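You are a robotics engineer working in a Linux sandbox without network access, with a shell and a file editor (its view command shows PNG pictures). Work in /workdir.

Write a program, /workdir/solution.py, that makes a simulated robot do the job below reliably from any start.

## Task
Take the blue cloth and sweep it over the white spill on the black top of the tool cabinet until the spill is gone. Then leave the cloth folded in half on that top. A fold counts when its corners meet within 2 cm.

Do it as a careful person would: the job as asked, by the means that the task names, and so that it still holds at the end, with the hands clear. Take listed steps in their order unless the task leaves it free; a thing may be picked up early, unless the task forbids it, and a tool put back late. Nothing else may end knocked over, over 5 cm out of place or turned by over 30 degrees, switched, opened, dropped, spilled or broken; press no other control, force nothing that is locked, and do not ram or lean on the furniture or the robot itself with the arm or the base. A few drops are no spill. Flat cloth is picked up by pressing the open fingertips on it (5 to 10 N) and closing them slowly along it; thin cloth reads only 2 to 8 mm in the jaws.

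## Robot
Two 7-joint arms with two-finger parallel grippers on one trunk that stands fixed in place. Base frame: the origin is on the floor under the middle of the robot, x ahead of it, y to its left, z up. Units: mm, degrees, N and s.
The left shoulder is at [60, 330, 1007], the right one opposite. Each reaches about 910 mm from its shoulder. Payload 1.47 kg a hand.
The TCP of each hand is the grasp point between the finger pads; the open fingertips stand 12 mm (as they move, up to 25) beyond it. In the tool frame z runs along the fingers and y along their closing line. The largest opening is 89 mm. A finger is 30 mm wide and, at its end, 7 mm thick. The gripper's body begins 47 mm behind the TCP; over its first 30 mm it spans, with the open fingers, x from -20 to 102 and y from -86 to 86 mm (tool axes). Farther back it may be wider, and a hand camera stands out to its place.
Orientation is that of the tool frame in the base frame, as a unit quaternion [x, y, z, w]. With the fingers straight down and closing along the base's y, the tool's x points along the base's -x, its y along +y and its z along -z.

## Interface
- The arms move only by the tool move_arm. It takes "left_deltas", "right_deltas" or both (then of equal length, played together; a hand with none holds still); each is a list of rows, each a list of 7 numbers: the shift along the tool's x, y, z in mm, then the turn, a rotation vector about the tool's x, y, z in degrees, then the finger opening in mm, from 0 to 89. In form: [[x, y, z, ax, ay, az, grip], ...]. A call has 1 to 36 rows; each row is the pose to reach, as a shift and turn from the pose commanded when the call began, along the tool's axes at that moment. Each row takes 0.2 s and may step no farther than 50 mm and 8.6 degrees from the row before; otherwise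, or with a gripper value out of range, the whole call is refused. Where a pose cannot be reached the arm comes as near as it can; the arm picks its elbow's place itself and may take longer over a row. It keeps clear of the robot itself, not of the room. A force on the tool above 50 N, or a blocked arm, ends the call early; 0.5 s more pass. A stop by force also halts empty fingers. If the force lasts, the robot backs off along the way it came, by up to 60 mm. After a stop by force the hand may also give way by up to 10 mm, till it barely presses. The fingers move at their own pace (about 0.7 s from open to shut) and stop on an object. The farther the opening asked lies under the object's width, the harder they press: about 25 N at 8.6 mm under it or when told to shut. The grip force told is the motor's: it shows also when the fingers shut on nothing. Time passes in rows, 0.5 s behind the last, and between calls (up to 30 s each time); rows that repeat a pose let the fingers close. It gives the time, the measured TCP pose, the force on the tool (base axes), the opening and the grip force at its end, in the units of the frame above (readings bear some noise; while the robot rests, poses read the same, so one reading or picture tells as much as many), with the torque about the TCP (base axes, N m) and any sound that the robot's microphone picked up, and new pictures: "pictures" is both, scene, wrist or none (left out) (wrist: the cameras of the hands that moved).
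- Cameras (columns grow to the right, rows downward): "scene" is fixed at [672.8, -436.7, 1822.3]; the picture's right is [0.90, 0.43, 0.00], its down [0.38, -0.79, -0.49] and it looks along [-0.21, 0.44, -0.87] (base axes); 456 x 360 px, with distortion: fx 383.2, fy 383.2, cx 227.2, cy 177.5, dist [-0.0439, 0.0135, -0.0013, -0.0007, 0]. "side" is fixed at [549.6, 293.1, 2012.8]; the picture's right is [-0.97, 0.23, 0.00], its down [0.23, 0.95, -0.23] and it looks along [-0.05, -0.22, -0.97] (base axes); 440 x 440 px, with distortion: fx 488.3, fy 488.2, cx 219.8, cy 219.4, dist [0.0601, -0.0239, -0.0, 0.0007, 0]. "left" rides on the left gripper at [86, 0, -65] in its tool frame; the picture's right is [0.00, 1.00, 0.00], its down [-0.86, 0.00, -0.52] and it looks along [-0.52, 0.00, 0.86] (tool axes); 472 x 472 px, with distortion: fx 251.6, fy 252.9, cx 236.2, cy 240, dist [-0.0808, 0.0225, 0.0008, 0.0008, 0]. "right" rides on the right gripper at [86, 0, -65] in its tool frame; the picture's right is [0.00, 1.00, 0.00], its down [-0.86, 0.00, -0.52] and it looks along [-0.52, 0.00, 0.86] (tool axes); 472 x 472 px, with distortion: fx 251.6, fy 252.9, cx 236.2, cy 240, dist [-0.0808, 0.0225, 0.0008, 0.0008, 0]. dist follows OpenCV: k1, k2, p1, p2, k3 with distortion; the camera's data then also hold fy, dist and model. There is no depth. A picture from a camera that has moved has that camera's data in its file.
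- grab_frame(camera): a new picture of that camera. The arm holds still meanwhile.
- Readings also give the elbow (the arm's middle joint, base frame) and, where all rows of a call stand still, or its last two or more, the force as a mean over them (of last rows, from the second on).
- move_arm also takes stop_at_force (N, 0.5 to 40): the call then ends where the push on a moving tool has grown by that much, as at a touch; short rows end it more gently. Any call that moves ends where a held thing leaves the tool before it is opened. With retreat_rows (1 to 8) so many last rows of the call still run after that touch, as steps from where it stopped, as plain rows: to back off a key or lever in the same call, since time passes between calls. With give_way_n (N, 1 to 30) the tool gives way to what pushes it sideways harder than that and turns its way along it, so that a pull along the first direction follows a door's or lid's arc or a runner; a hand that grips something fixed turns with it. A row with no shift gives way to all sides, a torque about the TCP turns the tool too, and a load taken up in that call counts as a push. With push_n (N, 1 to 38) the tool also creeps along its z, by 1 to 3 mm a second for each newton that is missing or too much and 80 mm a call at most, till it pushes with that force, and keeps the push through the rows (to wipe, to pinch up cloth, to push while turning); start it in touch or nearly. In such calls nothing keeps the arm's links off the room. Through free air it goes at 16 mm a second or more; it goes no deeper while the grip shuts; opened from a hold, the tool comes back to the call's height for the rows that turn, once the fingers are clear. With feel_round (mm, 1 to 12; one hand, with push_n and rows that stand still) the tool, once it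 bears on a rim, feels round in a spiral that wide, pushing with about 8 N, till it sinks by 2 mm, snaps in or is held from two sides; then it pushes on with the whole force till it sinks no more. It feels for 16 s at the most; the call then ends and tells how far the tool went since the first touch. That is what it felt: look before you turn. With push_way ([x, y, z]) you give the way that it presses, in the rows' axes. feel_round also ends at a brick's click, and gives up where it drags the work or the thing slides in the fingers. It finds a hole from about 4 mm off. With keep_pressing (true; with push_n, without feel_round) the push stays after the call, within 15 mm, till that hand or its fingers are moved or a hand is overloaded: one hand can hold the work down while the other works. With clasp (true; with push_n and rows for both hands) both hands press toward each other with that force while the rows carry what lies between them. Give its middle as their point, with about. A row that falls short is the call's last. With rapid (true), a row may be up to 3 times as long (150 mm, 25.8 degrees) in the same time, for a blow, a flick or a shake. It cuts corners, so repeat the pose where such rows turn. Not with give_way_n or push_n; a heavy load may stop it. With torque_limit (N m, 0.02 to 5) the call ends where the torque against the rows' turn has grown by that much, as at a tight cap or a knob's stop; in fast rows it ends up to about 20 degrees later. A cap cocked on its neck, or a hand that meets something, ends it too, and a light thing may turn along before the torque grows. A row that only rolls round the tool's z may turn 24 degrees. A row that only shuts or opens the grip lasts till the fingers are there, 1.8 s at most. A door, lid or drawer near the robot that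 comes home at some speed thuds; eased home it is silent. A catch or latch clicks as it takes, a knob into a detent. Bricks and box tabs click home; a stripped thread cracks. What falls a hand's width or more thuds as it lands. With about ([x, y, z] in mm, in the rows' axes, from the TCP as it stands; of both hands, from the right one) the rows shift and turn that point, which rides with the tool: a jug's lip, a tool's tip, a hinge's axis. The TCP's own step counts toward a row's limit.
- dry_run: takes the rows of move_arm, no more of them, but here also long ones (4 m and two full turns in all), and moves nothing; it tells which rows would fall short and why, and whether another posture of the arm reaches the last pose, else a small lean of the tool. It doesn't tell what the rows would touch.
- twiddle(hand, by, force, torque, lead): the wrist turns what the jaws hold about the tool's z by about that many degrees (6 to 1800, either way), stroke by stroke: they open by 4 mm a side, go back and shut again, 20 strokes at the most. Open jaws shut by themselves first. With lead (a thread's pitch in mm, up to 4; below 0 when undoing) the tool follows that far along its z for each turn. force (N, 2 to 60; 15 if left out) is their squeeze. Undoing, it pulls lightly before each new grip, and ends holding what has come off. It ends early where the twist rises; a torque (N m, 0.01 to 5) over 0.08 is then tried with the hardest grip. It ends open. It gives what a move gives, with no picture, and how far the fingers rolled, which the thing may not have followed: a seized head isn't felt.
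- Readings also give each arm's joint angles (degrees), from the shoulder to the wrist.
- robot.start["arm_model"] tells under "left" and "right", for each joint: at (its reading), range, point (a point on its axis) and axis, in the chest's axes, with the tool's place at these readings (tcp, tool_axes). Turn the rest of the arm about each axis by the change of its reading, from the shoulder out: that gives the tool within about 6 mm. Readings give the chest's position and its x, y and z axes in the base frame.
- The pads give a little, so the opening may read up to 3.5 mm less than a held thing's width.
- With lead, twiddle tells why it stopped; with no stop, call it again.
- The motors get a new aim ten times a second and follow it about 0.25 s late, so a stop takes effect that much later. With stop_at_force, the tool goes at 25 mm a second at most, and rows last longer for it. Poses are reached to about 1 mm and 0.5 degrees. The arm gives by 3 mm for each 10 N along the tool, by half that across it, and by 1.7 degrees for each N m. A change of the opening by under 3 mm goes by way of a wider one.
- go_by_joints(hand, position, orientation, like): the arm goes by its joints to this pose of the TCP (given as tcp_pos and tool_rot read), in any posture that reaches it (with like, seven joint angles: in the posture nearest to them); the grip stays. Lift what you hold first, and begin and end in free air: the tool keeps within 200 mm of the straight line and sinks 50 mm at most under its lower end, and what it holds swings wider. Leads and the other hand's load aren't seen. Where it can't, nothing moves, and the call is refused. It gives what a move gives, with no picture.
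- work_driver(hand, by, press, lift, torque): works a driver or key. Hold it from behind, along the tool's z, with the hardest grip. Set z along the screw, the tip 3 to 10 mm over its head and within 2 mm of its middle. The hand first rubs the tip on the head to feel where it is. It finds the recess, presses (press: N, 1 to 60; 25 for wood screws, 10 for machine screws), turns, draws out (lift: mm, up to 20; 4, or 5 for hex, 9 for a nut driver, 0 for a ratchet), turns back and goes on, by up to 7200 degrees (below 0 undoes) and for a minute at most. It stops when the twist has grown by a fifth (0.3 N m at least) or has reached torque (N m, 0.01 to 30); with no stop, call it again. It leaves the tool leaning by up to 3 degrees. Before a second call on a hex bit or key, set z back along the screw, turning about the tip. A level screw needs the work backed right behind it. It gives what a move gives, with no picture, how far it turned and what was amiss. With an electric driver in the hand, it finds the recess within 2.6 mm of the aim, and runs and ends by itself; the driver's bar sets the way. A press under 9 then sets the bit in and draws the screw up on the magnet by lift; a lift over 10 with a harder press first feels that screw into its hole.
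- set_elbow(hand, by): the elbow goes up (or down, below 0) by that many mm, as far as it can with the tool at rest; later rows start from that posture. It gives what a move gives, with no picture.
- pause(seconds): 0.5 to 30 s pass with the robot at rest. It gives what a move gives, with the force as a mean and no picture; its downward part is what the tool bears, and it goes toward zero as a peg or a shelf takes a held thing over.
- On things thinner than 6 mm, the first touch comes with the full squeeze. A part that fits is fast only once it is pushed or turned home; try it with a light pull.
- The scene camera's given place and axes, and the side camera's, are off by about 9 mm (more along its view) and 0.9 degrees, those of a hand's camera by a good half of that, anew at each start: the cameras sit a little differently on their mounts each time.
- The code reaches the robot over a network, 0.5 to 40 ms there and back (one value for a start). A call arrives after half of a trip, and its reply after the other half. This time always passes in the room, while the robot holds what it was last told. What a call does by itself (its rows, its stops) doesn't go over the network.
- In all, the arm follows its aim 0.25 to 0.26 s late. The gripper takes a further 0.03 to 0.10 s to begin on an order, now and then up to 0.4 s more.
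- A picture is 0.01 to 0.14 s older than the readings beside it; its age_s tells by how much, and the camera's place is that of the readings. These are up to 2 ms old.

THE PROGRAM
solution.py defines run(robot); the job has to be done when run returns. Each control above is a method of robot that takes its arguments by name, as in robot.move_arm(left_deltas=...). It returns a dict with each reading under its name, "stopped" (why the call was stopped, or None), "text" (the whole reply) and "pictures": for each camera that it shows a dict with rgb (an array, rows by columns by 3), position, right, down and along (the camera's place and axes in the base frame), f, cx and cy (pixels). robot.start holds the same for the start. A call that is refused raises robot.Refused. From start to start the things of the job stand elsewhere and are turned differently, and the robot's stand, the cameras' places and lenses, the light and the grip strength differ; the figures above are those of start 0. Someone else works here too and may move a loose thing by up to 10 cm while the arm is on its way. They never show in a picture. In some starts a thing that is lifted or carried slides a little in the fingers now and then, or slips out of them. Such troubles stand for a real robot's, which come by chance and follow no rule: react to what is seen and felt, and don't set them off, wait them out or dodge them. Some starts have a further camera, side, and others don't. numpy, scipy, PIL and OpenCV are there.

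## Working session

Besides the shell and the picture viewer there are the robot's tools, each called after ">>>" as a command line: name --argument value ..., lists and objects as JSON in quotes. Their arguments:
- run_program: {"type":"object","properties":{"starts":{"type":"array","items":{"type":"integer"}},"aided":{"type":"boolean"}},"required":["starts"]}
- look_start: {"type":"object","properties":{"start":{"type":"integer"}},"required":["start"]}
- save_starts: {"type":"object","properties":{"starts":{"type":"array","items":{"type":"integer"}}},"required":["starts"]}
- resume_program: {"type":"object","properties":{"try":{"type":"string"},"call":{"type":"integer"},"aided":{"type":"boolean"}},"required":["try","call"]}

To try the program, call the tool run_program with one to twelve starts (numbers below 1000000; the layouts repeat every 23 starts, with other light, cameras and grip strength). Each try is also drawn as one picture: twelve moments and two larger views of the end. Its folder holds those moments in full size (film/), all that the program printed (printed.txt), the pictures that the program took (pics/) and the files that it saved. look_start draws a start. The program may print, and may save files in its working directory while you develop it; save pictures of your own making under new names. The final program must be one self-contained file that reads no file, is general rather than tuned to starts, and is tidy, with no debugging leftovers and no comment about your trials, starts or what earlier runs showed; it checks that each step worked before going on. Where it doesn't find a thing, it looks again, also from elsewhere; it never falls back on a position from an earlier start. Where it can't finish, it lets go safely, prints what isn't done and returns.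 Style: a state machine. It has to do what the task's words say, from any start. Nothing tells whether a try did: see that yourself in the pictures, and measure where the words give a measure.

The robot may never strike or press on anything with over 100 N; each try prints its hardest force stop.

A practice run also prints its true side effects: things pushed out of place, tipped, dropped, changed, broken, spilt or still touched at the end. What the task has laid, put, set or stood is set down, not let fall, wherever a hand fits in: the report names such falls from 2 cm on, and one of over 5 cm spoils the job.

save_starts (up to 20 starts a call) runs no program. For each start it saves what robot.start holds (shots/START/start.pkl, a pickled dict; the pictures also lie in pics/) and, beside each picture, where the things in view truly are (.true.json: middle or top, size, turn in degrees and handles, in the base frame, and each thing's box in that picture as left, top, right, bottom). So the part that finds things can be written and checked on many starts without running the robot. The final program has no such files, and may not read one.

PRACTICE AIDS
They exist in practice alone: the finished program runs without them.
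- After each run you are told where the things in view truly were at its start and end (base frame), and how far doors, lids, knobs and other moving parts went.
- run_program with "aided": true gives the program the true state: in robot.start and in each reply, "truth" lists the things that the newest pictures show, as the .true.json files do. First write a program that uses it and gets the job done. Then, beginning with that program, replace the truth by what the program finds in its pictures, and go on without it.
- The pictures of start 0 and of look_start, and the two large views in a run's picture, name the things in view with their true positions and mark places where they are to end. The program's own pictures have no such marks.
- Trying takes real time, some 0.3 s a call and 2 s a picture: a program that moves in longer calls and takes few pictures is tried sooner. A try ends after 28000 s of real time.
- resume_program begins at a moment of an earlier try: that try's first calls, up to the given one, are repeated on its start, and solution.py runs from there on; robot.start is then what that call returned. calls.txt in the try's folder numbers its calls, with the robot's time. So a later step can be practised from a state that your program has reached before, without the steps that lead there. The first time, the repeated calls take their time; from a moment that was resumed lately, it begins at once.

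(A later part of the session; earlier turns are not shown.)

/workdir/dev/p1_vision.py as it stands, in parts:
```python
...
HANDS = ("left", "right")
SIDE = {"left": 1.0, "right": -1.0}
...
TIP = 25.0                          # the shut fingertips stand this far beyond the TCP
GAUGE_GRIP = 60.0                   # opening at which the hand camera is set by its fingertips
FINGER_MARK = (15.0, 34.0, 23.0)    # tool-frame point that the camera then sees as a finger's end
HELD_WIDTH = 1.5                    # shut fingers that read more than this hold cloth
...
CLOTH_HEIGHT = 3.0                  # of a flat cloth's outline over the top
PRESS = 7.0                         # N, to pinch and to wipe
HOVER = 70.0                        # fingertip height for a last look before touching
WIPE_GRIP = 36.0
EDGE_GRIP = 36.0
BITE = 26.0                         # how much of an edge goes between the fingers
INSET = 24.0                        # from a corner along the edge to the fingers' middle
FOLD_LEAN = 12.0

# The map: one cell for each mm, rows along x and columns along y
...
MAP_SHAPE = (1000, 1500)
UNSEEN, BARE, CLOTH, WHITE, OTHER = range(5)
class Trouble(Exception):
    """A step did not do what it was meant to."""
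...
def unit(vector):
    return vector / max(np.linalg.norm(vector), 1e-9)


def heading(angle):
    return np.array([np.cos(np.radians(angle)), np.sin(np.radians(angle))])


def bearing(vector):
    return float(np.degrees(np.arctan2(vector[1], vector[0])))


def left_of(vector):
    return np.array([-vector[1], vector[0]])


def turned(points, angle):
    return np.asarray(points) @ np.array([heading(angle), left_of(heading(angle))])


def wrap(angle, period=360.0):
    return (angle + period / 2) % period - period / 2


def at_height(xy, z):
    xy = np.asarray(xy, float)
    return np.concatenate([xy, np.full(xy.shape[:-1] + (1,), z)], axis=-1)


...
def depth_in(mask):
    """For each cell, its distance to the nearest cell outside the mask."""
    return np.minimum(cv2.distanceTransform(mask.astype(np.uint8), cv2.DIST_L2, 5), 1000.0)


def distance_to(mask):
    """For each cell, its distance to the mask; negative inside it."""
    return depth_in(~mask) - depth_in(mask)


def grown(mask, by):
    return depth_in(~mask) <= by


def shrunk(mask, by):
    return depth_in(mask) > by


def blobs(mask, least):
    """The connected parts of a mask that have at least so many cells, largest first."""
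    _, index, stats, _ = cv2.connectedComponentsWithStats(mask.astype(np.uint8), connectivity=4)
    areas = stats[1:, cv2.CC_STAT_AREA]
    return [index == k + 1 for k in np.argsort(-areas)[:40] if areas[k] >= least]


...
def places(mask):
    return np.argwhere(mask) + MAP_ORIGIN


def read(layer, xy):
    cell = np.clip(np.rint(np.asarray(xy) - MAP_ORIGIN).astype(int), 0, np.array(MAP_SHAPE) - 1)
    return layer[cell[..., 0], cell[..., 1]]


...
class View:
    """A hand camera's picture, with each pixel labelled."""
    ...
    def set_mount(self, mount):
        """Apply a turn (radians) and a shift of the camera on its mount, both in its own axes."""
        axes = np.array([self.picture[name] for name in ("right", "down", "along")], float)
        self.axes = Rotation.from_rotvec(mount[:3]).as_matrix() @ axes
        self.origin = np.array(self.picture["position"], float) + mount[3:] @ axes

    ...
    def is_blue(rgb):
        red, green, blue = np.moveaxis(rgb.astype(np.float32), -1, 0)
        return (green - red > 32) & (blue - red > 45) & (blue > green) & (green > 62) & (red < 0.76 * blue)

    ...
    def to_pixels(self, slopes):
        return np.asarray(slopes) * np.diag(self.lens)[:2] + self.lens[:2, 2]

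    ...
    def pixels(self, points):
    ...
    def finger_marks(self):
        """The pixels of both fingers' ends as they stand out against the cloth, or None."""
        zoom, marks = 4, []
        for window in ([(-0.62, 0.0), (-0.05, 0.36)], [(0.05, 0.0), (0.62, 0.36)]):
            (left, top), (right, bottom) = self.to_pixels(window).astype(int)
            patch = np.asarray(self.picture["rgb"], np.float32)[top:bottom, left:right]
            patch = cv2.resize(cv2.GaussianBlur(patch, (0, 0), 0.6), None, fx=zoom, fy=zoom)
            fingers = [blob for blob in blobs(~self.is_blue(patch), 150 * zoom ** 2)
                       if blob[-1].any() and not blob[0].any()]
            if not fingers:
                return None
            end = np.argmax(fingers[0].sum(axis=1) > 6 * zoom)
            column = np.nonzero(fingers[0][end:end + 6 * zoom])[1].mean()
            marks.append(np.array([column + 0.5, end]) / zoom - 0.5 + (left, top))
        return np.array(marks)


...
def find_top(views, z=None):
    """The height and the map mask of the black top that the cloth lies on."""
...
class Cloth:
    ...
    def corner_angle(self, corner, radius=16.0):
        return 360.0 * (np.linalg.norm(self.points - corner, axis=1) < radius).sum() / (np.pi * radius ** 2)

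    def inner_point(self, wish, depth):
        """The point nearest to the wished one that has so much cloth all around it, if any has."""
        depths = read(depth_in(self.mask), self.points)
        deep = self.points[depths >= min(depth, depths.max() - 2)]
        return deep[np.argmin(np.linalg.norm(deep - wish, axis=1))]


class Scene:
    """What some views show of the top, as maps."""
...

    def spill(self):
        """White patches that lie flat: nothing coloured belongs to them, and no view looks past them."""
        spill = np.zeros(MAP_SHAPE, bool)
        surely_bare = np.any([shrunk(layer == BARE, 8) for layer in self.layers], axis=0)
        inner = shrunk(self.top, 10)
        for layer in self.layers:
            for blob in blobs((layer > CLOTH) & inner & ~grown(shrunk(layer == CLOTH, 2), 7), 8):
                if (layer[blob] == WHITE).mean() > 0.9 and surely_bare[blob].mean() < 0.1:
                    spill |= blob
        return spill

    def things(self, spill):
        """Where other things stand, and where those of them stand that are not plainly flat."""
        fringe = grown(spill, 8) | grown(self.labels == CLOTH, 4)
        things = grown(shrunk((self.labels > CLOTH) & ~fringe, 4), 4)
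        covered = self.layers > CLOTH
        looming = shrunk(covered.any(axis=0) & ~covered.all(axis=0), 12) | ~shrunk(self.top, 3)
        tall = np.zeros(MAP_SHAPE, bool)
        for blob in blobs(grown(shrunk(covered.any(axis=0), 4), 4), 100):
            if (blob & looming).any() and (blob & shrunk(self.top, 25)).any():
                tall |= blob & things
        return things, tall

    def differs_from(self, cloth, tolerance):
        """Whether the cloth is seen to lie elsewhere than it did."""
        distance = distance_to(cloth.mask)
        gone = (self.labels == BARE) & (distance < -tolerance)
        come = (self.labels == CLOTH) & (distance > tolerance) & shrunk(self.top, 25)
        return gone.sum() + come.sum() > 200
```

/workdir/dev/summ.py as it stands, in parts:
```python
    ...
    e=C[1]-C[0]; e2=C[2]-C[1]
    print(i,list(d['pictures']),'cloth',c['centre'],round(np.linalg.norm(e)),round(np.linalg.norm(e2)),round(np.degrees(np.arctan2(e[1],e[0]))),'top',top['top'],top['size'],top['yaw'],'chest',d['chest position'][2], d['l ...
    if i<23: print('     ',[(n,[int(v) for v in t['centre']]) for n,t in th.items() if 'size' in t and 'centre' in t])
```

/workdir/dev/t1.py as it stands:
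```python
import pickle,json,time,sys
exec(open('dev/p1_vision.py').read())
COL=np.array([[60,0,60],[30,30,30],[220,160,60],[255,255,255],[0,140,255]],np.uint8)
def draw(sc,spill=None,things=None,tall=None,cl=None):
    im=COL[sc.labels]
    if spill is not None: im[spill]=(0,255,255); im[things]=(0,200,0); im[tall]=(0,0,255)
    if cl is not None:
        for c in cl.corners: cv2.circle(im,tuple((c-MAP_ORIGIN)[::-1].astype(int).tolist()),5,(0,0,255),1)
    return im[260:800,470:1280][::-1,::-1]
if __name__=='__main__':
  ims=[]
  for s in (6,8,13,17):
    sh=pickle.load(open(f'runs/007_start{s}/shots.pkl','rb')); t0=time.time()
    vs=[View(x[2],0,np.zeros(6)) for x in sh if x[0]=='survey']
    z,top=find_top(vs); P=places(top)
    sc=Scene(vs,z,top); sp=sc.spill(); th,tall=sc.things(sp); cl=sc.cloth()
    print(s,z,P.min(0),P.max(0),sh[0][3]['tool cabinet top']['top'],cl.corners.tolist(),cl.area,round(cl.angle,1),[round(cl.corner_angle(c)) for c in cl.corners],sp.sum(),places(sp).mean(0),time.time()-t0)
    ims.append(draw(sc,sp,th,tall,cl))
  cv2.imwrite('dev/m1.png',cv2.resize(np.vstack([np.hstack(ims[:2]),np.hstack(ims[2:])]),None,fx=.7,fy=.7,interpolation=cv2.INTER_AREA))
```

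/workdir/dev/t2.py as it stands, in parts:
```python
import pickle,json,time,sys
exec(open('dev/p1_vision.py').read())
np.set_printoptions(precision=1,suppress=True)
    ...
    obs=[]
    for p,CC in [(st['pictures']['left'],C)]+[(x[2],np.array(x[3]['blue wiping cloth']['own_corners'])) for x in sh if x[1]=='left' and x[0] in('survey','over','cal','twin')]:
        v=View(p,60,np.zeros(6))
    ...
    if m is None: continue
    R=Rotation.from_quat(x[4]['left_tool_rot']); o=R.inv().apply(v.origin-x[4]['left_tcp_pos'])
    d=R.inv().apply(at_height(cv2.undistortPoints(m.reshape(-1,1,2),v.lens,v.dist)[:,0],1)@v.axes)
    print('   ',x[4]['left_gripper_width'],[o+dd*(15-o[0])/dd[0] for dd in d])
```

```bash
cd /workdir; python3 - <<'E'
s=open('dev/p1_vision.py').read()
s=s.replace("GAUGE_GRIP = 60.0","GAUGE_GRIP = 80.0").replace("(15.0, 34.0, 23.0)","(15.0, 44.4, 16.3)")
a=s.index("        for window in ([(-0.62"); b=s.index("            if not fingers:")
s=s[:a]+'''        for window in ([(-0.75, 0.0), (-0.1, 0.36)], [(0.1, 0.0), (0.75, 0.36)]):
            (left, top), (right, bottom) = self.to_pixels(window).astype(int)
            patch = np.asarray(self.picture["rgb"], np.float32)[top:bottom, left:right]
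            blue = self.is_blue(cv2.resize(cv2.GaussianBlur(patch, (0, 0), 0.6), None, fx=zoom, fy=zoom))
            before = np.cumsum(blue, axis=1)
            fingers = blobs(~blue & (before > 0) & (before < before[:, -1:]), 150 * zoom ** 2)
'''+s[b:]
a=s.index("    def spill(self):"); b=s.index("    def differs_from")
s=s[:a]+'''    def spill(self):
        """White patches that lie flat: nothing coloured adjoins them, and no view looks past them."""
        spill = np.zeros(MAP_SHAPE, bool)
        surely_bare = np.any([shrunk(layer == BARE, 12) for layer in self.layers], axis=0)
        inner = shrunk(self.top, 15)
        for layer in self.layers:
            marked = (layer > CLOTH) & inner & ~grown(shrunk(layer == CLOTH, 2), 7)
            for group in blobs(grown(marked, 7), 8):
                patch = group & marked
                if patch.sum() >= 8 and (layer[patch] == WHITE).mean() > 0.9 and surely_bare[patch].mean() < 0.1:
                    spill |= patch
        return spill

    def things(self, spill):
        """Where other things stand, and where those of them stand that are not plainly flat."""
        fringe = grown(spill, 8) | grown(self.labels == CLOTH, 4)
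        things = grown(shrunk((self.labels > CLOTH) & ~fringe, 4), 4)
        covered = (self.layers > CLOTH).any(axis=0)
        looming = shrunk(covered & (self.layers <= CLOTH).any(axis=0), 15) | ~shrunk(self.top, 3)
        tall = np.zeros(MAP_SHAPE, bool)
        for blob in blobs(grown(shrunk(covered, 8), 8), 100):
            if (blob & looming).any() and (blob & shrunk(self.top, 30)).any():
                tall |= blob & things
        return things, tall

'''+s[b:]
open('dev/p1_vision.py','w').write(s)
E
cat > dev/p2_arms.py <<'E'


# ---------------------------------------------------------------- moving

def pose(xy, z, yaw, grip, lean=(0.0, 0.0)):
    """A hand's pose: where its fingertips are, its yaw, how far it points toward x and y, its opening."""
    return np.array([xy[0], xy[1], z, yaw, lean[0], lean[1], grip], float)


def changed(base, shift=(0.0, 0.0), rise=0.0, turn=0.0, grip=None):
    return pose(base[:2] + shift, base[2] + rise, base[3] + turn, base[6] if grip is None else grip, base[4:6])


def tilt(lean):
    return Rotation.from_rotvec([lean[1], -lean[0], 0.0], degrees=True)


def attitude(of_pose):
    return tilt(of_pose[4:6]) * Rotation.from_euler("yz", [180.0, of_pose[3]], degrees=True)


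def tcp(of_pose):
    return of_pose[:3] - attitude(of_pose).apply([0.0, 0.0, TIP])


class Arms:
    """Moves the hands through poses and knows how far they reach."""

    def __init__(self, robot):
        self.robot = robot
        self.reading = robot.start
        self.grip = {hand: min(self.width(hand), 89.0) for hand in HANDS}
        self.shoulder, self.roll_sense = {}, {}
        for hand in HANDS:
            model = robot.start["arm_model"][hand]
            shoulder, elbow, wrist, flange = np.array(model["point"], float)[[0, 3, 4, 6]]
            tool_axis = unit(np.array(model["tcp"]) - flange)
            to_tcp = np.array(model["tcp"]) - wrist
            self.shoulder[hand] = shoulder + robot.start["chest position"]
            self.roll_sense[hand] = np.sign(tool_axis @ model["axis"][6])
            self.arm_length = np.linalg.norm(elbow - shoulder) + np.linalg.norm(wrist - elbow)
            self.hand_length = to_tcp @ tool_axis + TIP
            self.wrist_offset = np.linalg.norm(np.cross(to_tcp, tool_axis))

    def width(self, hand):
        return float(self.reading[hand + "_gripper_width"])

    def holds(self, hand):
        return self.grip[hand] == 0 and self.width(hand) > HELD_WIDTH

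    def tool_point(self, hand, point):
        rotation = Rotation.from_quat(self.reading[hand + "_tool_rot"])
        return rotation.apply(point) + np.array(self.reading[hand + "_tcp_pos"], float)

    def pose(self, hand):
        rotation = Rotation.from_quat(self.reading[hand + "_tool_rot"])
        pointing = rotation.apply([0.0, 0.0, 1.0])
        lean = unit(pointing[:2]) * np.degrees(np.arctan2(np.linalg.norm(pointing[:2]), -pointing[2]))
        yaw = bearing((tilt(lean).inv() * rotation).apply([-1.0, 0.0, 0.0]))
        tip = self.tool_point(hand, [0.0, 0.0, TIP])
        return pose(tip, tip[2], yaw, self.grip[hand], lean)

    def spare_reach(self, hand, xy, z, lean=(0.0, 0.0)):
        pointing = tilt(lean).apply([0.0, 0.0, -1.0])
        span = at_height(xy, z) - self.hand_length * pointing - self.shoulder[hand]
        across = np.linalg.norm(np.cross(span, pointing), axis=-1) - self.wrist_offset
        return self.arm_length - 10.0 - np.hypot(span @ pointing, across)

    def leaning(self, hand, xy, z, yaw, grip):
        """A pose in free air that leans as far as the arm needs to reach it."""
        outward = unit(np.asarray(xy) - self.shoulder[hand][:2])
        angle = next((a for a in range(0, 30, 2) if self.spare_reach(hand, xy, z, a * outward) > 8), 30)
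        return pose(xy, z, yaw, grip, angle * outward)

    def rows(self, paths, step, least_rows):
        rows = {hand: [self.pose(hand)] for hand in paths}
        for targets in zip(*paths.values()):
            legs = np.array([target - rows[hand][-1] for hand, target in zip(paths, targets)])
            legs[:, 3] = wrap(legs[:, 3])
            count = int(np.ceil(max(least_rows, np.linalg.norm(legs[:, :3], axis=1).max() / step,
                                    np.linalg.norm(legs[:, 3:6], axis=1).max() / 7.0)))
            for hand, leg in zip(paths, legs):
                rows[hand] += list(rows[hand][-1] + np.outer(np.arange(1, count + 1) / count, leg))
        return {hand: rows[hand][1:] for hand in paths}

    def delta(self, hand, target):
        now = self.pose(hand)
        into_tool = attitude(now).inv()
        turn = (into_tool * attitude(target)).as_rotvec(degrees=True)
        grip = np.clip(np.round(target[6], 2), 0.0, 89.0)
        return [float(value) for value in (*into_tool.apply(tcp(target) - tcp(now)), *turn, grip)]

    def attempt(self, paths, step=40.0, least_rows=1, **options):
        """Move each hand through its list of poses; tell why the move stopped, if it did."""
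        rows = self.rows(paths, step, least_rows)
        for first in range(0, max(map(len, rows.values())), 36):
            deltas = {hand: [self.delta(hand, row) for row in rows[hand][first:first + 36]] for hand in paths}
            self.reading = self.robot.move_arm(**{hand + "_deltas": deltas[hand] for hand in paths}, **options)
            self.grip.update({hand: deltas[hand][-1][6] for hand in paths})
            if self.reading["stopped"]:
                return self.reading["stopped"]
        return None

    def move(self, paths, **options):
        """Move each hand through its list of poses, and check that it arrives."""
        stopped = self.attempt(paths, **options)
        if stopped:
            raise Trouble(stopped)
        for hand, path in paths.items():
            if np.linalg.norm(self.pose(hand)[:3] - path[-1][:3]) > 15:
                raise Trouble(f"the {hand} hand did not get to its place")

    def nudge(self, hands, shift=(0.0, 0.0), rise=0.0, grip=None, **options):
        self.move({hand: [changed(self.pose(hand), shift, rise, grip=grip)] for hand in hands}, **options)

    def roll(self, yaws):
        """Roll the hands to these yaws, the way round that their last joints allow."""
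        rolls = {}
        for hand, yaw in yaws.items():
            joint, direct = self.reading[hand + "_joint angles"][6], wrap(self.pose(hand)[3] - yaw)
            if abs(direct) > 30:
                rolls[hand] = min((direct, direct - 360, direct + 360),
                                  key=lambda roll: abs(joint + self.roll_sense[hand] * roll))
        if rolls:
            count = int(max(map(abs, rolls.values())) // 22) + 1
            self.reading = self.robot.move_arm(**{
                hand + "_deltas": [[0, 0, 0, 0, 0, float(roll * k / count), self.grip[hand]]
                                   for k in range(1, count + 1)] for hand, roll in rolls.items()})
            if any(abs(wrap(self.pose(hand)[3] - yaws[hand])) > 10 for hand in rolls):
                raise Trouble("a hand did not roll all the way")


# ---------------------------------------------------------------- planning

class Room:
    """How much room the cloth and the hands have on the top. Below zero means too little."""

    def __init__(self, scene, spill, arms, z):
        things, tall = scene.things(spill)
        self.arms, self.z = arms, z
        self.to_obstacle = distance_to(things | ~scene.top)
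        self.to_tall = distance_to(tall)
        cells = places(scene.top)
        self.spots = cells[(cells % 4 == 0).all(axis=1)]

    def for_cloth(self, xy, shape):
        return np.min([read(self.to_obstacle, xy + offset) for offset in shape], axis=0)

    def for_hand(self, hand, xy, yaw, lean=(0.0, 0.0)):
        """Room for the gripper, its camera and the forearm, or the reach to spare if that is less."""
        xy = np.asarray(xy, float)
        back = self.arms.shoulder[hand][:2] - xy
        back /= np.linalg.norm(back, axis=-1, keepdims=True)
        discs = [(xy, 72), (xy - 110 * heading(yaw), 40), (xy + 90 * back, 60), (xy + 180 * back, 60)]
        clear = [read(self.to_tall, centre) - radius for centre, radius in discs]
        return np.min(clear + [self.arms.spare_reach(hand, xy, self.z + 25, lean)], axis=0)

    def for_fold(self, corners):
        """Room to fold a cloth with these corners (near left, near right, far right, far left)."""
        corners = np.moveaxis(np.asarray(corners, float), -2, 0)
        ahead = unit((corners[2] + corners[3] - corners[0] - corners[1]).reshape(-1, 2)[0])
        rooms = []
        for hand, near, far in (("left", corners[0], corners[3]), ("right", corners[1], corners[2])):
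            inward, yaw = -SIDE[hand] * INSET * left_of(ahead), bearing(ahead) - 90 * SIDE[hand]
            rooms += [read(self.to_obstacle, near) - 22, read(self.to_obstacle, far) - 22,
                      self.for_hand(hand, near + inward, yaw),
                      self.for_hand(hand, far + inward - 25 * ahead, yaw, FOLD_LEAN * ahead)]
        return np.min(rooms, axis=0)

    def folding_spot(self, size, keep_off):
        """The roomiest place for the middle of the cloth, off the given mask if that can be."""
        square = size / 2 * np.array([(-1, 1), (-1, -1), (1, -1), (1, 1)])
        score = np.minimum(self.for_fold(self.spots[:, None] + square), 12.0) - 0.01 * np.abs(self.spots).sum(axis=1)
        covers = cv2.dilate(keep_off.astype(np.uint8), np.ones((int(size) + 30,) * 2, np.uint8))
        return self.spots[np.argmax(score - 20.0 * read(covers, self.spots))]

    def strokes(self, hand, cloth, hold, spill, margin):
        """A way for the hand from its hold to and fro over the spill, and by how much it misses its aim."""
        wet = places(spill)
        along = unit(wet.mean(axis=0) - cloth.centre)
        low, high = np.percentile(turned(wet, -bearing(along)), [0, 100], axis=0)
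        middle, spread = (low[1] + high[1]) / 2, max((high[1] - low[1]) / 2 - 14, 8.0)
        lanes = sorted(np.linspace(-spread, spread, 2 * int(np.ceil(spread / 24)) + 1), key=abs)
        turns = [(end, middle + lane) for lane in lanes for end in (low[0] - 20, high[0] + 5, low[0] - 20)]
        turns = np.vstack([hold, turned(turns, bearing(along))])
        aim = np.vstack([np.linspace(a, b, int(np.linalg.norm(b - a) // 12) + 2)[1:] for a, b in zip(turns, turns[1:])])
        shape = np.vstack([cloth.outline[::25], cloth.corners, cloth.points[::2500]]) - hold
        allowed = self.spots[(self.for_cloth(self.spots, shape) > margin) & (self.for_hand(hand, self.spots, 0) > 0)]
        if len(allowed) == 0 or self.for_hand(hand, hold, 0) < 0:
            return None, np.inf
        misses, nearest = cKDTree(allowed).query(aim)
        way = np.where(misses[:, None] < 3, aim, allowed[nearest])
        if np.linalg.norm(np.diff(np.vstack([hold, way]), axis=0), axis=1).max() > 60:
            return None, np.inf
        return way, misses.mean()
E
cat > dev/p3_job.py <<'E'


# ---------------------------------------------------------------- the job

class State(Enum):
    FIND = auto()       # find the top and the cloth
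    GAUGE = auto()      # feel the top's height and set the hand cameras
    SURVEY = auto()     # look at the whole top and decide what is next
    TAKE = auto()       # pinch the cloth for wiping
    WIPE = auto()       # sweep it over the spill and lay it out again
    PLACE = auto()      # slide it to where there is room to fold it
    INSPECT = auto()    # look at it closely: is it flat, folded or neither?
    FOLD = auto()       # carry the near corners over to the far ones
    FLATTEN = auto()    # lay out a cloth that is crumpled or badly folded
    FINISH = auto()     # take the hands away and check the result
    DONE = auto()


class Job:
    VISITS = {State.FIND: 4, State.GAUGE: 6, State.SURVEY: 40, State.TAKE: 8, State.WIPE: 6, State.PLACE: 14,
              State.INSPECT: 24, State.FOLD: 8, State.FLATTEN: 8, State.FINISH: 4}
    OUTLOOKS = [(0, 0, 15), (-20, -110, 20), (-20, 70, 20), (0, 0, 3)]     # shift in x and y, forward lean

    def __init__(self, robot):
        self.robot = robot
        self.arms = Arms(robot)
        self.visits = Counter()
        self.mounts = {}
        self.z = self.top = self.room = self.cloth = self.size = self.area = self.wiping = None
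        self.felt_top = self.wiped = self.clean = self.folded = False
        self.spill = np.zeros(MAP_SHAPE, bool)
        self.spill_site = np.zeros(MAP_SHAPE, bool)

    def run(self):
        state = State.FIND
        while state is not State.DONE and self.visits[state] < self.VISITS[state]:
            self.visits[state] += 1
            try:
                state = getattr(self, state.name.lower())()
            except (Trouble, self.robot.Refused) as trouble:
                print(f"{state.name}: {trouble}")
                self.let_go()
                state = State.SURVEY if self.felt_top else State.FIND
        if state is State.DONE:
            print("Done: the spill is gone and the cloth lies folded in half.")
            return
        self.let_go()
        if not self.clean:
            print("Not done: the spill is not seen to be gone.")
        if not self.folded:
            print("Not done: the cloth is not seen to lie folded in half.")

    # ------------------------------------------------------------ states

    def find(self):
        views = self.look_over(self.visits[State.FIND] - 1)
        self.z, self.top = find_top(views)
        self.take_stock(Scene(views, self.z, self.top))
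        return State.GAUGE

    def gauge(self):
        spot = self.cloth.inner_point(self.cloth.centre - (20, 0), 80)
        for hand in sorted(HANDS, key=lambda h: -self.arms.spare_reach(h, spot, self.z)):
            if hand in self.mounts or self.arms.spare_reach(hand, spot, self.z) < -70:
                continue
            self.approach(hand, spot, 0, GAUGE_GRIP, tolerance=35)
            if not self.felt_top:
                self.touch({hand: pose(spot, self.z, 0, GAUGE_GRIP)}, 45)
                self.z = self.arms.tool_point(hand, [0, 0, FINGER_MARK[2]])[2] - CLOTH_THICKNESS
                self.felt_top = True
            self.arms.move({hand: [self.arms.leaning(hand, spot, self.z + 25, 0, GAUGE_GRIP)]})
            self.set_camera(hand)
            self.withdraw([hand])
        return State.SURVEY

    def survey(self):
        scene = self.search()
        if not self.wiped and len(self.mounts) == 0:
            return State.GAUGE
        self.spill_site |= self.spill
        site_in_view = self.spill_site.any() and (scene.labels[self.spill_site] == BARE).mean() > 0.97
        self.clean = not self.spill.any() and (self.clean or (self.wiped and site_in_view))
        if self.spill.any():
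            return State.TAKE
        if not self.clean or not self.lies_handy():
            return State.PLACE
        return State.INSPECT if len(self.mounts) == 2 else State.GAUGE

    def take(self):
        toward = unit(places(self.spill).mean(axis=0) - self.cloth.centre)
        hold = self.cloth.inner_point(self.cloth.centre + 0.3 * self.size * toward, 42)
        margin = -10 if self.wiped else 3
        plans = {hand: self.room.strokes(hand, self.cloth, hold, self.spill, margin) for hand in HANDS}
        hand = min(HANDS, key=lambda h: plans[h][1])
        if plans[hand][1] > 15:
            return State.PLACE
        self.approach(hand, hold, 0, WIPE_GRIP)
        self.touch({hand: pose(hold, self.z, 0, WIPE_GRIP)})
        self.pinch([hand])
        self.wiping = hand, plans[hand][0], hold - self.cloth.centre
        return State.WIPE

    def wipe(self):
        hand, way, off_centre = self.wiping
        start = self.arms.pose(hand)
        rest = self.room.folding_spot(self.size, self.spill_site) + off_centre
        if self.room.for_hand(hand, rest, 0) < 0:
            rest = start[:2]
        self.arms.move({hand: [pose(xy, start[2], 0, 0) for xy in (*way, rest)]}, step=15, push_n=PRESS)
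        self.wiped = True
        self.arms.nudge([hand], grip=WIPE_GRIP + 10, least_rows=8, push_n=PRESS)
        self.withdraw([hand])
        return State.SURVEY

    def place(self):
        goal = self.room.folding_spot(self.size, self.spill_site & (not self.clean))
        self.slide(self.cloth.corners.mean(axis=0), goal, -self.cloth.angle)
        return State.SURVEY

    def inspect(self):
        self.cloth = self.look_closely().cloth()
        self.folded = self.lies_folded()
        if self.folded:
            return State.FINISH
        if not self.lies_flat():
            return State.FLATTEN
        return State.FOLD if self.lies_handy() else State.PLACE

    def fold(self):
        corners = self.cloth.corners
        ahead = self.take_edge(corners[0], corners[1])
        starts = {hand: self.arms.pose(hand) for hand in HANDS}
        self.carry({hand: [pose(start[:2] + along * self.size * ahead, self.z + up * self.size, start[3], 0,
                                FOLD_LEAN * along / FOLD_ARC[-1][0] * ahead) for along, up in FOLD_ARC]
                    for hand, start in starts.items()})
        far = {hand: self.sight_corner(hand, ahead + SIDE[hand] * left_of(ahead), corners[index], 45)
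               for hand, index in (("left", 3), ("right", 2))}
        across = unit(far["left"] - far["right"])
        ahead = -left_of(across)
        middle = (far["left"] + far["right"]) / 2 - EDGE_LEAD * ahead
        half = np.linalg.norm(starts["left"][:2] - starts["right"][:2]) / 2
        ends = {hand: pose(middle + SIDE[hand] * half * across, self.z + LAY_HEIGHT,
                           bearing(ahead) - 90 * SIDE[hand], 0, FOLD_LEAN * ahead) for hand in HANDS}
        self.carry({hand: [changed(end, -4 * ahead, 15), end, end] for hand, end in ends.items()})
        self.release_edge(ahead)
        return State.INSPECT

    def flatten(self):
        self.visits[State.INSPECT] = 99
        return State.INSPECT

    def finish(self):
        before = self.cloth
        scene = self.search()
        if self.spill.any() or scene.differs_from(before, 12):
            self.folded = False
            return State.SURVEY
        return State.DONE

    # ------------------------------------------------------------ looking

    def view(self, hand):
        picture = self.robot.grab_frame(camera=hand)["pictures"][hand]
        return View(picture, self.arms.width(hand), self.mounts.get(hand, np.zeros(6)))

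    def set_camera(self, hand):
        """Work out how the hand's camera sits on its mount from where it sees the fingertips."""
        view = self.view(hand)
        seen = view.finger_marks()
        if seen is None:
            raise Trouble(f"the {hand} fingertips do not stand out against the cloth")
        x, y, z = FINGER_MARK
        y += (self.arms.width(hand) - GAUGE_GRIP) / 2
        marks = self.arms.tool_point(hand, [[x, -y, z], [x, y, z]])
        usual = np.array([np.radians(0.35)] * 3 + [4.0] * 3)

        def misfit(scaled):
            view.set_mount(scaled * usual)
            return np.concatenate([(view.pixels(marks) - seen).ravel() / 0.5, scaled])

        fit = least_squares(misfit, np.zeros(6))
        if np.abs(fit.fun).max() > 6:
            raise Trouble(f"the {hand} camera does not see its fingertips where they can be")
        self.mounts[hand] = fit.x * usual

    def look_over(self, outlook):
        dx, dy, lean = self.OUTLOOKS[outlook]
        self.face({hand: 0 for hand in HANDS})
        self.arms.move({hand: [pose((385 + dx, 40 + dy + 150 * SIDE[hand]), self.arms.shoulder[hand][2] + 290,
                                    0, 0, (lean, 0))] for hand in HANDS}, least_rows=4)
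        return [self.view(hand) for hand in HANDS]

    def search(self):
        """Look over the top, from elsewhere too if the cloth or a spill yet to be wiped is not seen."""
        for outlook in range(len(self.OUTLOOKS)):
            views = self.look_over(outlook)
            try:
                if self.size is None:
                    _, self.top = find_top(views, self.z)
                scene = Scene(views, self.z, self.top)
                self.take_stock(scene)
            except Trouble as trouble:
                print(f"Looking from elsewhere: {trouble}")
                continue
            if self.size is None:
                self.size, self.area = self.cloth.sides.mean(), self.cloth.area
            if self.spill.any() or self.spill_site.any():
                return scene
        raise Trouble("the cloth or the spill is not to be seen")

    def take_stock(self, scene):
        self.cloth = scene.cloth()
        self.spill = scene.spill()
        if self.wiped:
            self.spill &= grown(self.spill_site, 60)
        self.room = Room(scene, self.spill, self.arms, self.z)

    def look_closely(self):
        """Look straight down on both halves of the cloth."""
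        self.face({hand: -90 * SIDE[hand] for hand in HANDS})
        middle = self.cloth.corners.mean(axis=0)
        self.arms.move({hand: [pose(middle + (0, 80 * SIDE[hand]), self.z + 135, -90 * SIDE[hand], 0, (FOLD_LEAN, 0))]
                        for hand in HANDS}, least_rows=4)
        return Scene([self.view(hand) for hand in HANDS], self.z, self.top)

    def sight_corner(self, hand, outward, expected, tolerance):
        """The cloth's outermost point that way, as this hand's camera sees it."""
        outline = Scene([self.view(hand)], self.z, self.top).cloth().outline
        out = outline @ unit(outward)
        corner = outline[out > out.max() - 1].mean(axis=0)
        if np.linalg.norm(corner - expected) > tolerance:
            raise Trouble(f"the corner under the {hand} hand is not where it was")
        return corner

    # ------------------------------------------------------------ judging

    def lies_handy(self):
        return abs(self.cloth.angle) < 8 and self.room.for_fold(self.cloth.corners) > 0

    def lies_flat(self):
        cloth = self.cloth
        return (cloth.area > 0.86 * self.area and cloth.sides.min() > 0.82 * self.size
                and all(cloth.corner_angle(corner) < 120 for corner in cloth.corners))

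    def lies_folded(self):
        return self.cloth.area < 0.56 * self.area

    # ------------------------------------------------------------ handling

    def parked(self, hand):
        return pose((310, 220 * SIDE[hand]), self.arms.shoulder[hand][2] + 230, self.arms.pose(hand)[3],
                    self.arms.grip[hand])

    def face(self, yaws):
        """Give the hands these yaws; long turns are made clear of the cabinet."""
        if any(abs(wrap(self.arms.pose(hand)[3] - yaw)) > 30 for hand, yaw in yaws.items()):
            self.arms.move({hand: [self.parked(hand)] for hand in HANDS})
            self.arms.roll(yaws)

    def approach(self, hand, xy, yaw, grip, tolerance=14):
        """Bring one hand over a place on the cloth, and make sure that the cloth is still there."""
        other = HANDS[1 - HANDS.index(hand)]
        self.face({hand: 0})
        self.arms.move({other: [self.parked(other)]})
        self.arms.move({hand: [self.arms.leaning(hand, xy, self.z + HOVER, yaw, grip)]})
        if Scene([self.view(hand)], self.z, self.top).differs_from(self.cloth, tolerance):
            raise Trouble("the cloth no longer lies where it was seen")

    def touch(self, poses, leeway=14):
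        """Lower the hands on to these poses, whose height may be off by the leeway."""
        self.arms.move({hand: [changed(target, rise=leeway + 14)] for hand, target in poses.items()}, step=25)
        stopped = self.arms.attempt({hand: [changed(target, rise=-leeway)] for hand, target in poses.items()},
                                    step=4, stop_at_force=3.5)
        if not stopped or any(self.arms.pose(hand)[2] > poses[hand][2] + leeway + 8 for hand in poses):
            raise Trouble("the fingertips did not meet the cloth where it was expected")

    def pinch(self, hands):
        self.arms.nudge(hands, least_rows=3, push_n=PRESS)
        self.arms.nudge(hands, grip=0, least_rows=8, push_n=PRESS)
        if not all(self.arms.holds(hand) for hand in hands):
            raise Trouble("the fingers shut on nothing")

    def carry(self, paths):
        self.arms.move(paths, step=18)
        if not all(self.arms.holds(hand) for hand in paths):
            raise Trouble("the cloth slipped out of the fingers")

    def slide(self, point, goal, turn):
        """Press on the cloth and slide it, so that this point of it comes to the goal, turned by so much."""
        hold = self.cloth.inner_point(self.cloth.centre, 45)
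        end = goal + turned(hold - point, turn)
        grip = np.clip(2 * read(depth_in(self.cloth.mask), hold) - 40, 20, 75)
        yaws = {"left": max(0, -turn), "right": min(0, -turn)}
        rooms = {hand: min(self.room.for_hand(hand, hold, yaw), self.room.for_hand(hand, end, yaw + turn))
                 for hand, yaw in yaws.items()}
        hand = max(HANDS, key=rooms.get)
        if rooms[hand] < 0:
            raise Trouble("no hand has room to slide the cloth")
        self.approach(hand, hold, yaws[hand], grip)
        self.touch({hand: pose(hold, self.z, yaws[hand], grip)})
        self.arms.nudge([hand], least_rows=3, push_n=PRESS)
        self.arms.move({hand: [changed(self.arms.pose(hand), end - hold, turn=turn)]},
                       step=10, least_rows=4, push_n=PRESS)
        self.withdraw([hand])

    def take_edge(self, left, right):
        """Pinch the edge between two corners near both of them; tell which way the cloth lies from it."""
        def holds(corners, z):
            across = unit(corners["left"] - corners["right"])
            ahead = -left_of(across)
            return ahead, {hand: pose(corners[hand] - SIDE[hand] * INSET * across + (BITE - EDGE_GRIP / 2) * ahead,
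                                      z, bearing(ahead) - 90 * SIDE[hand], EDGE_GRIP) for hand in HANDS}

        expected = {"left": left, "right": right}
        ahead, above = holds(expected, self.z + 45)
        self.arms.move({hand: [above[hand]] for hand in HANDS})
        ahead, targets = holds({hand: self.sight_corner(hand, SIDE[hand] * left_of(ahead) - ahead, expected[hand], 15)
                                for hand in HANDS}, self.z)
        self.touch(targets)
        self.pinch(HANDS)
        return ahead

    def release_edge(self, onward):
        """Open so that the finger over the cloth stays put while the other frees the edge."""
        self.arms.nudge(HANDS, 15 * onward, grip=30, least_rows=5)
        self.arms.nudge(HANDS, 5 * onward, rise=40, step=12)

    def withdraw(self, hands):
        paths = {}
        for hand in hands:
            now = self.arms.pose(hand)
            back = now[:2] + 50 * unit(self.arms.shoulder[hand][:2] - now[:2])
            paths[hand] = [self.arms.leaning(hand, now[:2], now[2] + 40, now[3], now[6]),
                           self.arms.leaning(hand, back, now[2] + 120, now[3], now[6])]
        self.arms.move(paths, step=30)

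    def let_go(self):
        """Set down what the hands hold, open them and lift them off the top."""
        if self.z is None:
            return
        try:
            holding = [hand for hand in HANDS if self.arms.holds(hand)]
            for hand in holding:
                self.arms.nudge([hand], rise=min(self.z + LAY_HEIGHT - self.arms.pose(hand)[2], 0), step=18)
            low = [hand for hand in HANDS if self.arms.pose(hand)[2] < self.z + 100]
            if low:
                self.arms.nudge(low, grip=EDGE_GRIP, least_rows=5)
                self.withdraw(low)
        except (Trouble, self.robot.Refused) as trouble:
            print(f"Letting go: {trouble}")


def run(robot):
    Job(robot).run()
E
python3 - <<'E'
s=open('/workdir/dev/p1_vision.py').read()
s=s.replace("FOLD_LEAN = 12.0\n","""EDGE_LEAD = 28.0                    # a released edge unrolls this far beyond the fingers
LAY_HEIGHT = 17.0                   # fingertip height at which cloth is let go
FOLD_LEAN = 12.0
FOLD_ARC = [(0.05, 0.16), (0.17, 0.34), (0.36, 0.47), (0.52, 0.42), (0.64, 0.27)]   # ahead and up, in cloth sides
""").replace("PRESS = 7.0 ","CLOTH_THICKNESS = 4.5               # under a light touch\nPRESS = 7.0 ")
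open('/workdir/dev/p1_vision.py','w').write(s)
E
cat > dev/p9_dev.py <<'E'


import pickle as _pk, time as _time
_log=open('log.txt','w')
def _w(*a): _log.write(' '.join(str(x) for x in a)+'\n'); _log.flush()
def print(*a): _w('PRINT',*a)
class _Proxy:
    def __init__(s,r): s._r=r; s.start=r.start; s.Refused=r.Refused; s.n=0; s.shots=[]; s.last=r.start; s.job=None; s.tc=None
    def __getattr__(s,name):
        def f(**kw):
            r=getattr(s._r,name)(**kw); s.n+=1
            t=[t for t in r.get('truth',[]) if 'cloth' in t['name']]
            if t: s.tc=t[0]
            if name=='grab_frame':
                s.shots.append(dict(n=s.n,cam=kw['camera'],pic=r['pictures'][kw['camera']],truth=s.tc,reading={k:v for k,v in s.last.items() if k not in('pictures','truth')},mounts=dict(s.job.mounts),z=s.job.z)); _w(f'  [{s.n}] pic',kw['camera'])
            else:
                s.last=r
                _w(f'  [{s.n}] t={r["time_s"]}',*[f"{h[0]}={np.round(r[h+'_tcp_pos']).astype(int).tolist()} Fz={r[h+'_force'][2]} w={r[h+'_gripper_width']}" for h in HANDS if h+'_deltas' in kw],(r['stopped'] or '')[:110],'REACH' if 'out of reach' in r['text'] else '',*([np.array(t[0]['own_corners']).astype(int).tolist(),t[0]['top_z'],t[0]['lies_open']] if t else []))
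            return r
        return f
def _wrap(name):
    g=getattr(Job,name)
    def f(self,*a,**k):
        _w('>',name); r=g(self,*a,**k)
        c=self.cloth
        if name in('find','survey','inspect','finish'): _w('  z',round(self.z,1),'top',places(self.top).min(0),places(self.top).max(0),'corners',c.corners.astype(int).tolist(),'sides',c.sides.round(),'area',c.area,'ang',round(c.angle,1),[round(c.corner_angle(q)) for q in c.corners],'spill',self.spill.sum(),'room',round(float(self.room.for_fold(c.corners))),'size',self.size and round(self.size,1))
        if name=='gauge': _w('  z',round(self.z,1),{h:np.r_[np.degrees(m[:3]),m[3:]].round(1).tolist() for h,m in self.mounts.items()})
        if not isinstance(r,State): _w('  ->',r)
        return r
    setattr(Job,name,f)
for _n in [s.name.lower() for s in State if s is not State.DONE]+[n for n in ('sight_corner','let_go','corner_gaps') if hasattr(Job,n)]: _wrap(_n)
def run(robot):
    p=_Proxy(robot); p.job=Job(p); t0=_time.process_time()
    try: p.job.run()
    finally:
        _pk.dump(dict(shots=p.shots,top=p.job.top,size=p.job.size),open('shots.pkl','wb')); _w('cpu',_time.process_time()-t0)
E
cat > dev/build.sh <<'E'
#!/bin/bash
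cd /workdir; cat dev/p1_vision.py dev/p2_arms.py dev/p3_job.py "$@" > solution.py; python3 -c "import ast;ast.parse(open('solution.py').read())"; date
E
chmod +x dev/build.sh; bash dev/build.sh dev/p9_dev.py; python3 dev/t1.py; python3 dev/t2.py
```

```text
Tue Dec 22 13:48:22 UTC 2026
6 967.4 [ 381. -256.] [811. 393.] [600.0, 70.0, 960.0] [[442.0, -4.0], [435.0, -208.0], [643.0, -216.0], [646.0, -12.0]] 44408 -1.8 [110, 104, 115, 107] 4315 [529.64078795 108.58447277] 1.0060820579528809
8 959.7000000000003 [ 423. -216.] [866. 451.] [650.0, 120.0, 960.0] [[491.0, 38.0], [486.0, -169.0], [700.0, -174.0], [702.0, 31.0]] 46160 -1.3 [111, 111, 110, 104] 5341 [583.66523123 147.17524808] 0.857252836227417
13 942.7999999999997 [ 432. -214.] [881. 464.] [650.0, 120.0, 960.0] [[498.0, 44.0], [493.0, -168.0], [714.0, -173.0], [718.0, 37.0]] 48651 -1.4 [102, 108, 116, 100] 5794 [608.81498101 134.96202969] 1.1915955543518066
17 950.8999999999999 [ 430. -165.] [899. 511.] [650.0, 170.0, 960.0] [[489.0, 94.0], [493.0, -119.0], [717.0, -127.0], [704.0, 89.0]] 50593 0.3 [104, 100, 127, 122] 4358 [579.87494263 212.01193208] 1.0605998039245605
6 9 [0.25, -0.28, -0.43] [-0.8 -5.5 -6.3  0.8] 0.58 2.1
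    80.3 [array([ 15. , -45.6,  16.2]), array([15. , 43.5, 15.8])]
8 7 [0.15, -0.25, 0.29] [-1.2  0.7  9.5  0.7] 0.58 2.7
    79.5 [array([ 15. , -45.6,  16.8]), array([15. , 42.7, 16.6])]
13 8 [0.06, 0.34, 0.55] [-1.7  2.4 -1.1  0.9] 0.36 1.2
17 10 [0.37, 0.37, -0.21] [-0.1  2.6 -1.1  0.8] 0.55 1.8
    80.0 [array([ 15. , -44.4,  15.9]), array([15. , 44.5, 16.3])]
```

>>> run_program --starts '[17,6]' --aided true

```text
start 17: the program ran to its end; ended at 82 s after 40 calls; force stops 0; side effects: none; picture: runs/008_start17/film.png
truly, at the start (base frame, mm): blue wiping cloth middle [592.0, -17.0, 963.0], its own corners [[487.0, 92.0, 963.0], [482.0, -116.0, 963.0], [691.0, -122.0, 963.0], [696.0, 85.0, 964.0]], 100% lying open; tool cabinet top top [650.0, 170.0, 960.0], turned -90.0 degrees; spray bottle trigger middle [757.0, -16.0, 1185.0], turned to -0.0 degrees (shut 0.0, open 20.0); red ink pad middle [534.0, 400.0, 967.0], turned -90.0 degrees; top tool cabinet drawer middle [551.0, 170.0, 872.0], slid to 0.0 (shut 0.0, open 375.0); spray bottle middle [770.0, -50.0, 1095.0], turned -70.0 degrees; ink pad lid middle [607.0, 400.0, 974.0], turned to 170.0 degrees (shut 0.0, open 170.0)
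truly, at the end (base frame, mm): blue wiping cloth middle [576.0, 4.0, 963.0], its own corners [[468.0, 106.0, 963.0], [474.0, -102.0, 963.0], [683.0, -91.0, 963.0], [665.0, 116.0, 964.0]], 100% lying open; tool cabinet top top [650.0, 170.0, 960.0], turned -90.0 degrees; spray bottle trigger middle [757.0, -16.0, 1185.0], turned to -0.0 degrees (shut 0.0, open 20.0); spray bottle middle [770.0, -50.0, 1095.0], turned -70.0 degrees; top tool cabinet drawer middle [551.0, 170.0, 872.0], slid to 0.0 (shut 0.0, open 375.0); felt cleaning block middle [730.0, 263.0, 986.0], turned -90.0 degrees; ink pad lid middle [607.0, 400.0, 974.0], turned to 170.0 degrees (shut 0.0, open 170.0); red ink pad middle [534.0, 400.0, 967.0], turned -90.0 degrees; second tool cabinet drawer middle [551.0, 170.0, 779.0], slid to 0.0 (shut 0.0, open 375.0); third tool cabinet drawer middle [551.0, 170.0, 685.0], slid to 0.0 (shut 0.0, open 375.0)
truly, parts that move: spray bottle trigger turns from 0 (shut) to 20 (open) degrees: -0 at the start, -0 to -0 on the way, -0 at the end; top tool cabinet drawer slides from 0 (shut) to 375 (open) mm: 0 at the start, 0 to 0 on the way, 0 at the end; ink pad lid turns from 0 (shut) to 170 (open) degrees: 170 at the start, 170 to 170 on the way, 170 at the end; second tool cabinet drawer slides from 0 (shut) to 375 (open) mm: 0 at the start, 0 to 0 on the way, 0 at the end; third tool cabinet drawer slides from 0 (shut) to 375 (open) mm: 0 at the start, 0 to 0 on the way, 0 at the end; fourth tool cabinet drawer slides from 0 (shut) to 375 (open) mm: 0 at the start, 0 to 0 on the way, 0 at the end

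start 6: the program ran to its end; ended at 168 s after 108 calls; force stops 0; side effects: none; picture: runs/008_start6/film.png
truly, at the start (base frame, mm): blue wiping cloth middle [542.0, -117.0, 963.0], its own corners [[437.0, -8.0, 963.0], [432.0, -215.0, 963.0], [641.0, -222.0, 963.0], [646.0, -15.0, 964.0]], 100% lying open; tool cabinet top top [600.0, 70.0, 960.0], turned -90.0 degrees; red ink pad middle [484.0, 300.0, 967.0], turned -90.0 degrees; top tool cabinet drawer middle [501.0, 70.0, 872.0], slid to 0.0 (shut 0.0, open 375.0); ink pad lid middle [557.0, 300.0, 974.0], turned to 170.0 degrees (shut 0.0, open 170.0); spray bottle trigger middle [707.0, -116.0, 1185.0], turned to -0.0 degrees (shut 0.0, open 20.0); spray bottle middle [720.0, -150.0, 1095.0], turned -70.0 degrees; second tool cabinet drawer middle [501.0, 70.0, 779.0], slid to 0.0 (shut 0.0, open 375.0); felt cleaning block middle [680.0, 273.0, 986.0], turned -90.0 degrees
truly, at the end (base frame, mm): blue wiping cloth middle [561.0, -57.0, 966.0], its own corners [[605.0, 50.0, 975.0], [613.0, -156.0, 980.0], [613.0, -158.0, 963.0], [607.0, 49.0, 964.0]], 53% lying open; tool cabinet top top [600.0, 70.0, 960.0], turned -90.0 degrees; spray bottle trigger middle [707.0, -116.0, 1185.0], turned to -0.0 degrees (shut 0.0, open 20.0); spray bottle middle [720.0, -150.0, 1095.0], turned -70.0 degrees; top tool cabinet drawer middle [501.0, 70.0, 872.0], slid to 0.0 (shut 0.0, open 375.0); felt cleaning block middle [680.0, 273.0, 986.0], turned -90.0 degrees; ink pad lid middle [557.0, 300.0, 974.0], turned to 170.0 degrees (shut 0.0, open 170.0); second tool cabinet drawer middle [501.0, 70.0, 779.0], slid to 0.0 (shut 0.0, open 375.0); third tool cabinet drawer middle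 [501.0, 70.0, 685.0], slid to 0.0 (shut 0.0, open 375.0)
truly, parts that move: top tool cabinet drawer slides from 0 (shut) to 375 (open) mm: 0 at the start, 0 to 0 on the way, 0 at the end; ink pad lid turns from 0 (shut) to 170 (open) degrees: 170 at the start, 170 to 170 on the way, 170 at the end; spray bottle trigger turns from 0 (shut) to 20 (open) degrees: -0 at the start, -0 to -0 on the way, -0 at the end; second tool cabinet drawer slides from 0 (shut) to 375 (open) mm: 0 at the start, 0 to 0 on the way, 0 at the end; third tool cabinet drawer slides from 0 (shut) to 375 (open) mm: 0 at the start, 0 to 0 on the way, 0 at the end; fourth tool cabinet drawer slides from 0 (shut) to 375 (open) mm: 0 at the start, 0 to 0 on the way, 0 at the end
```

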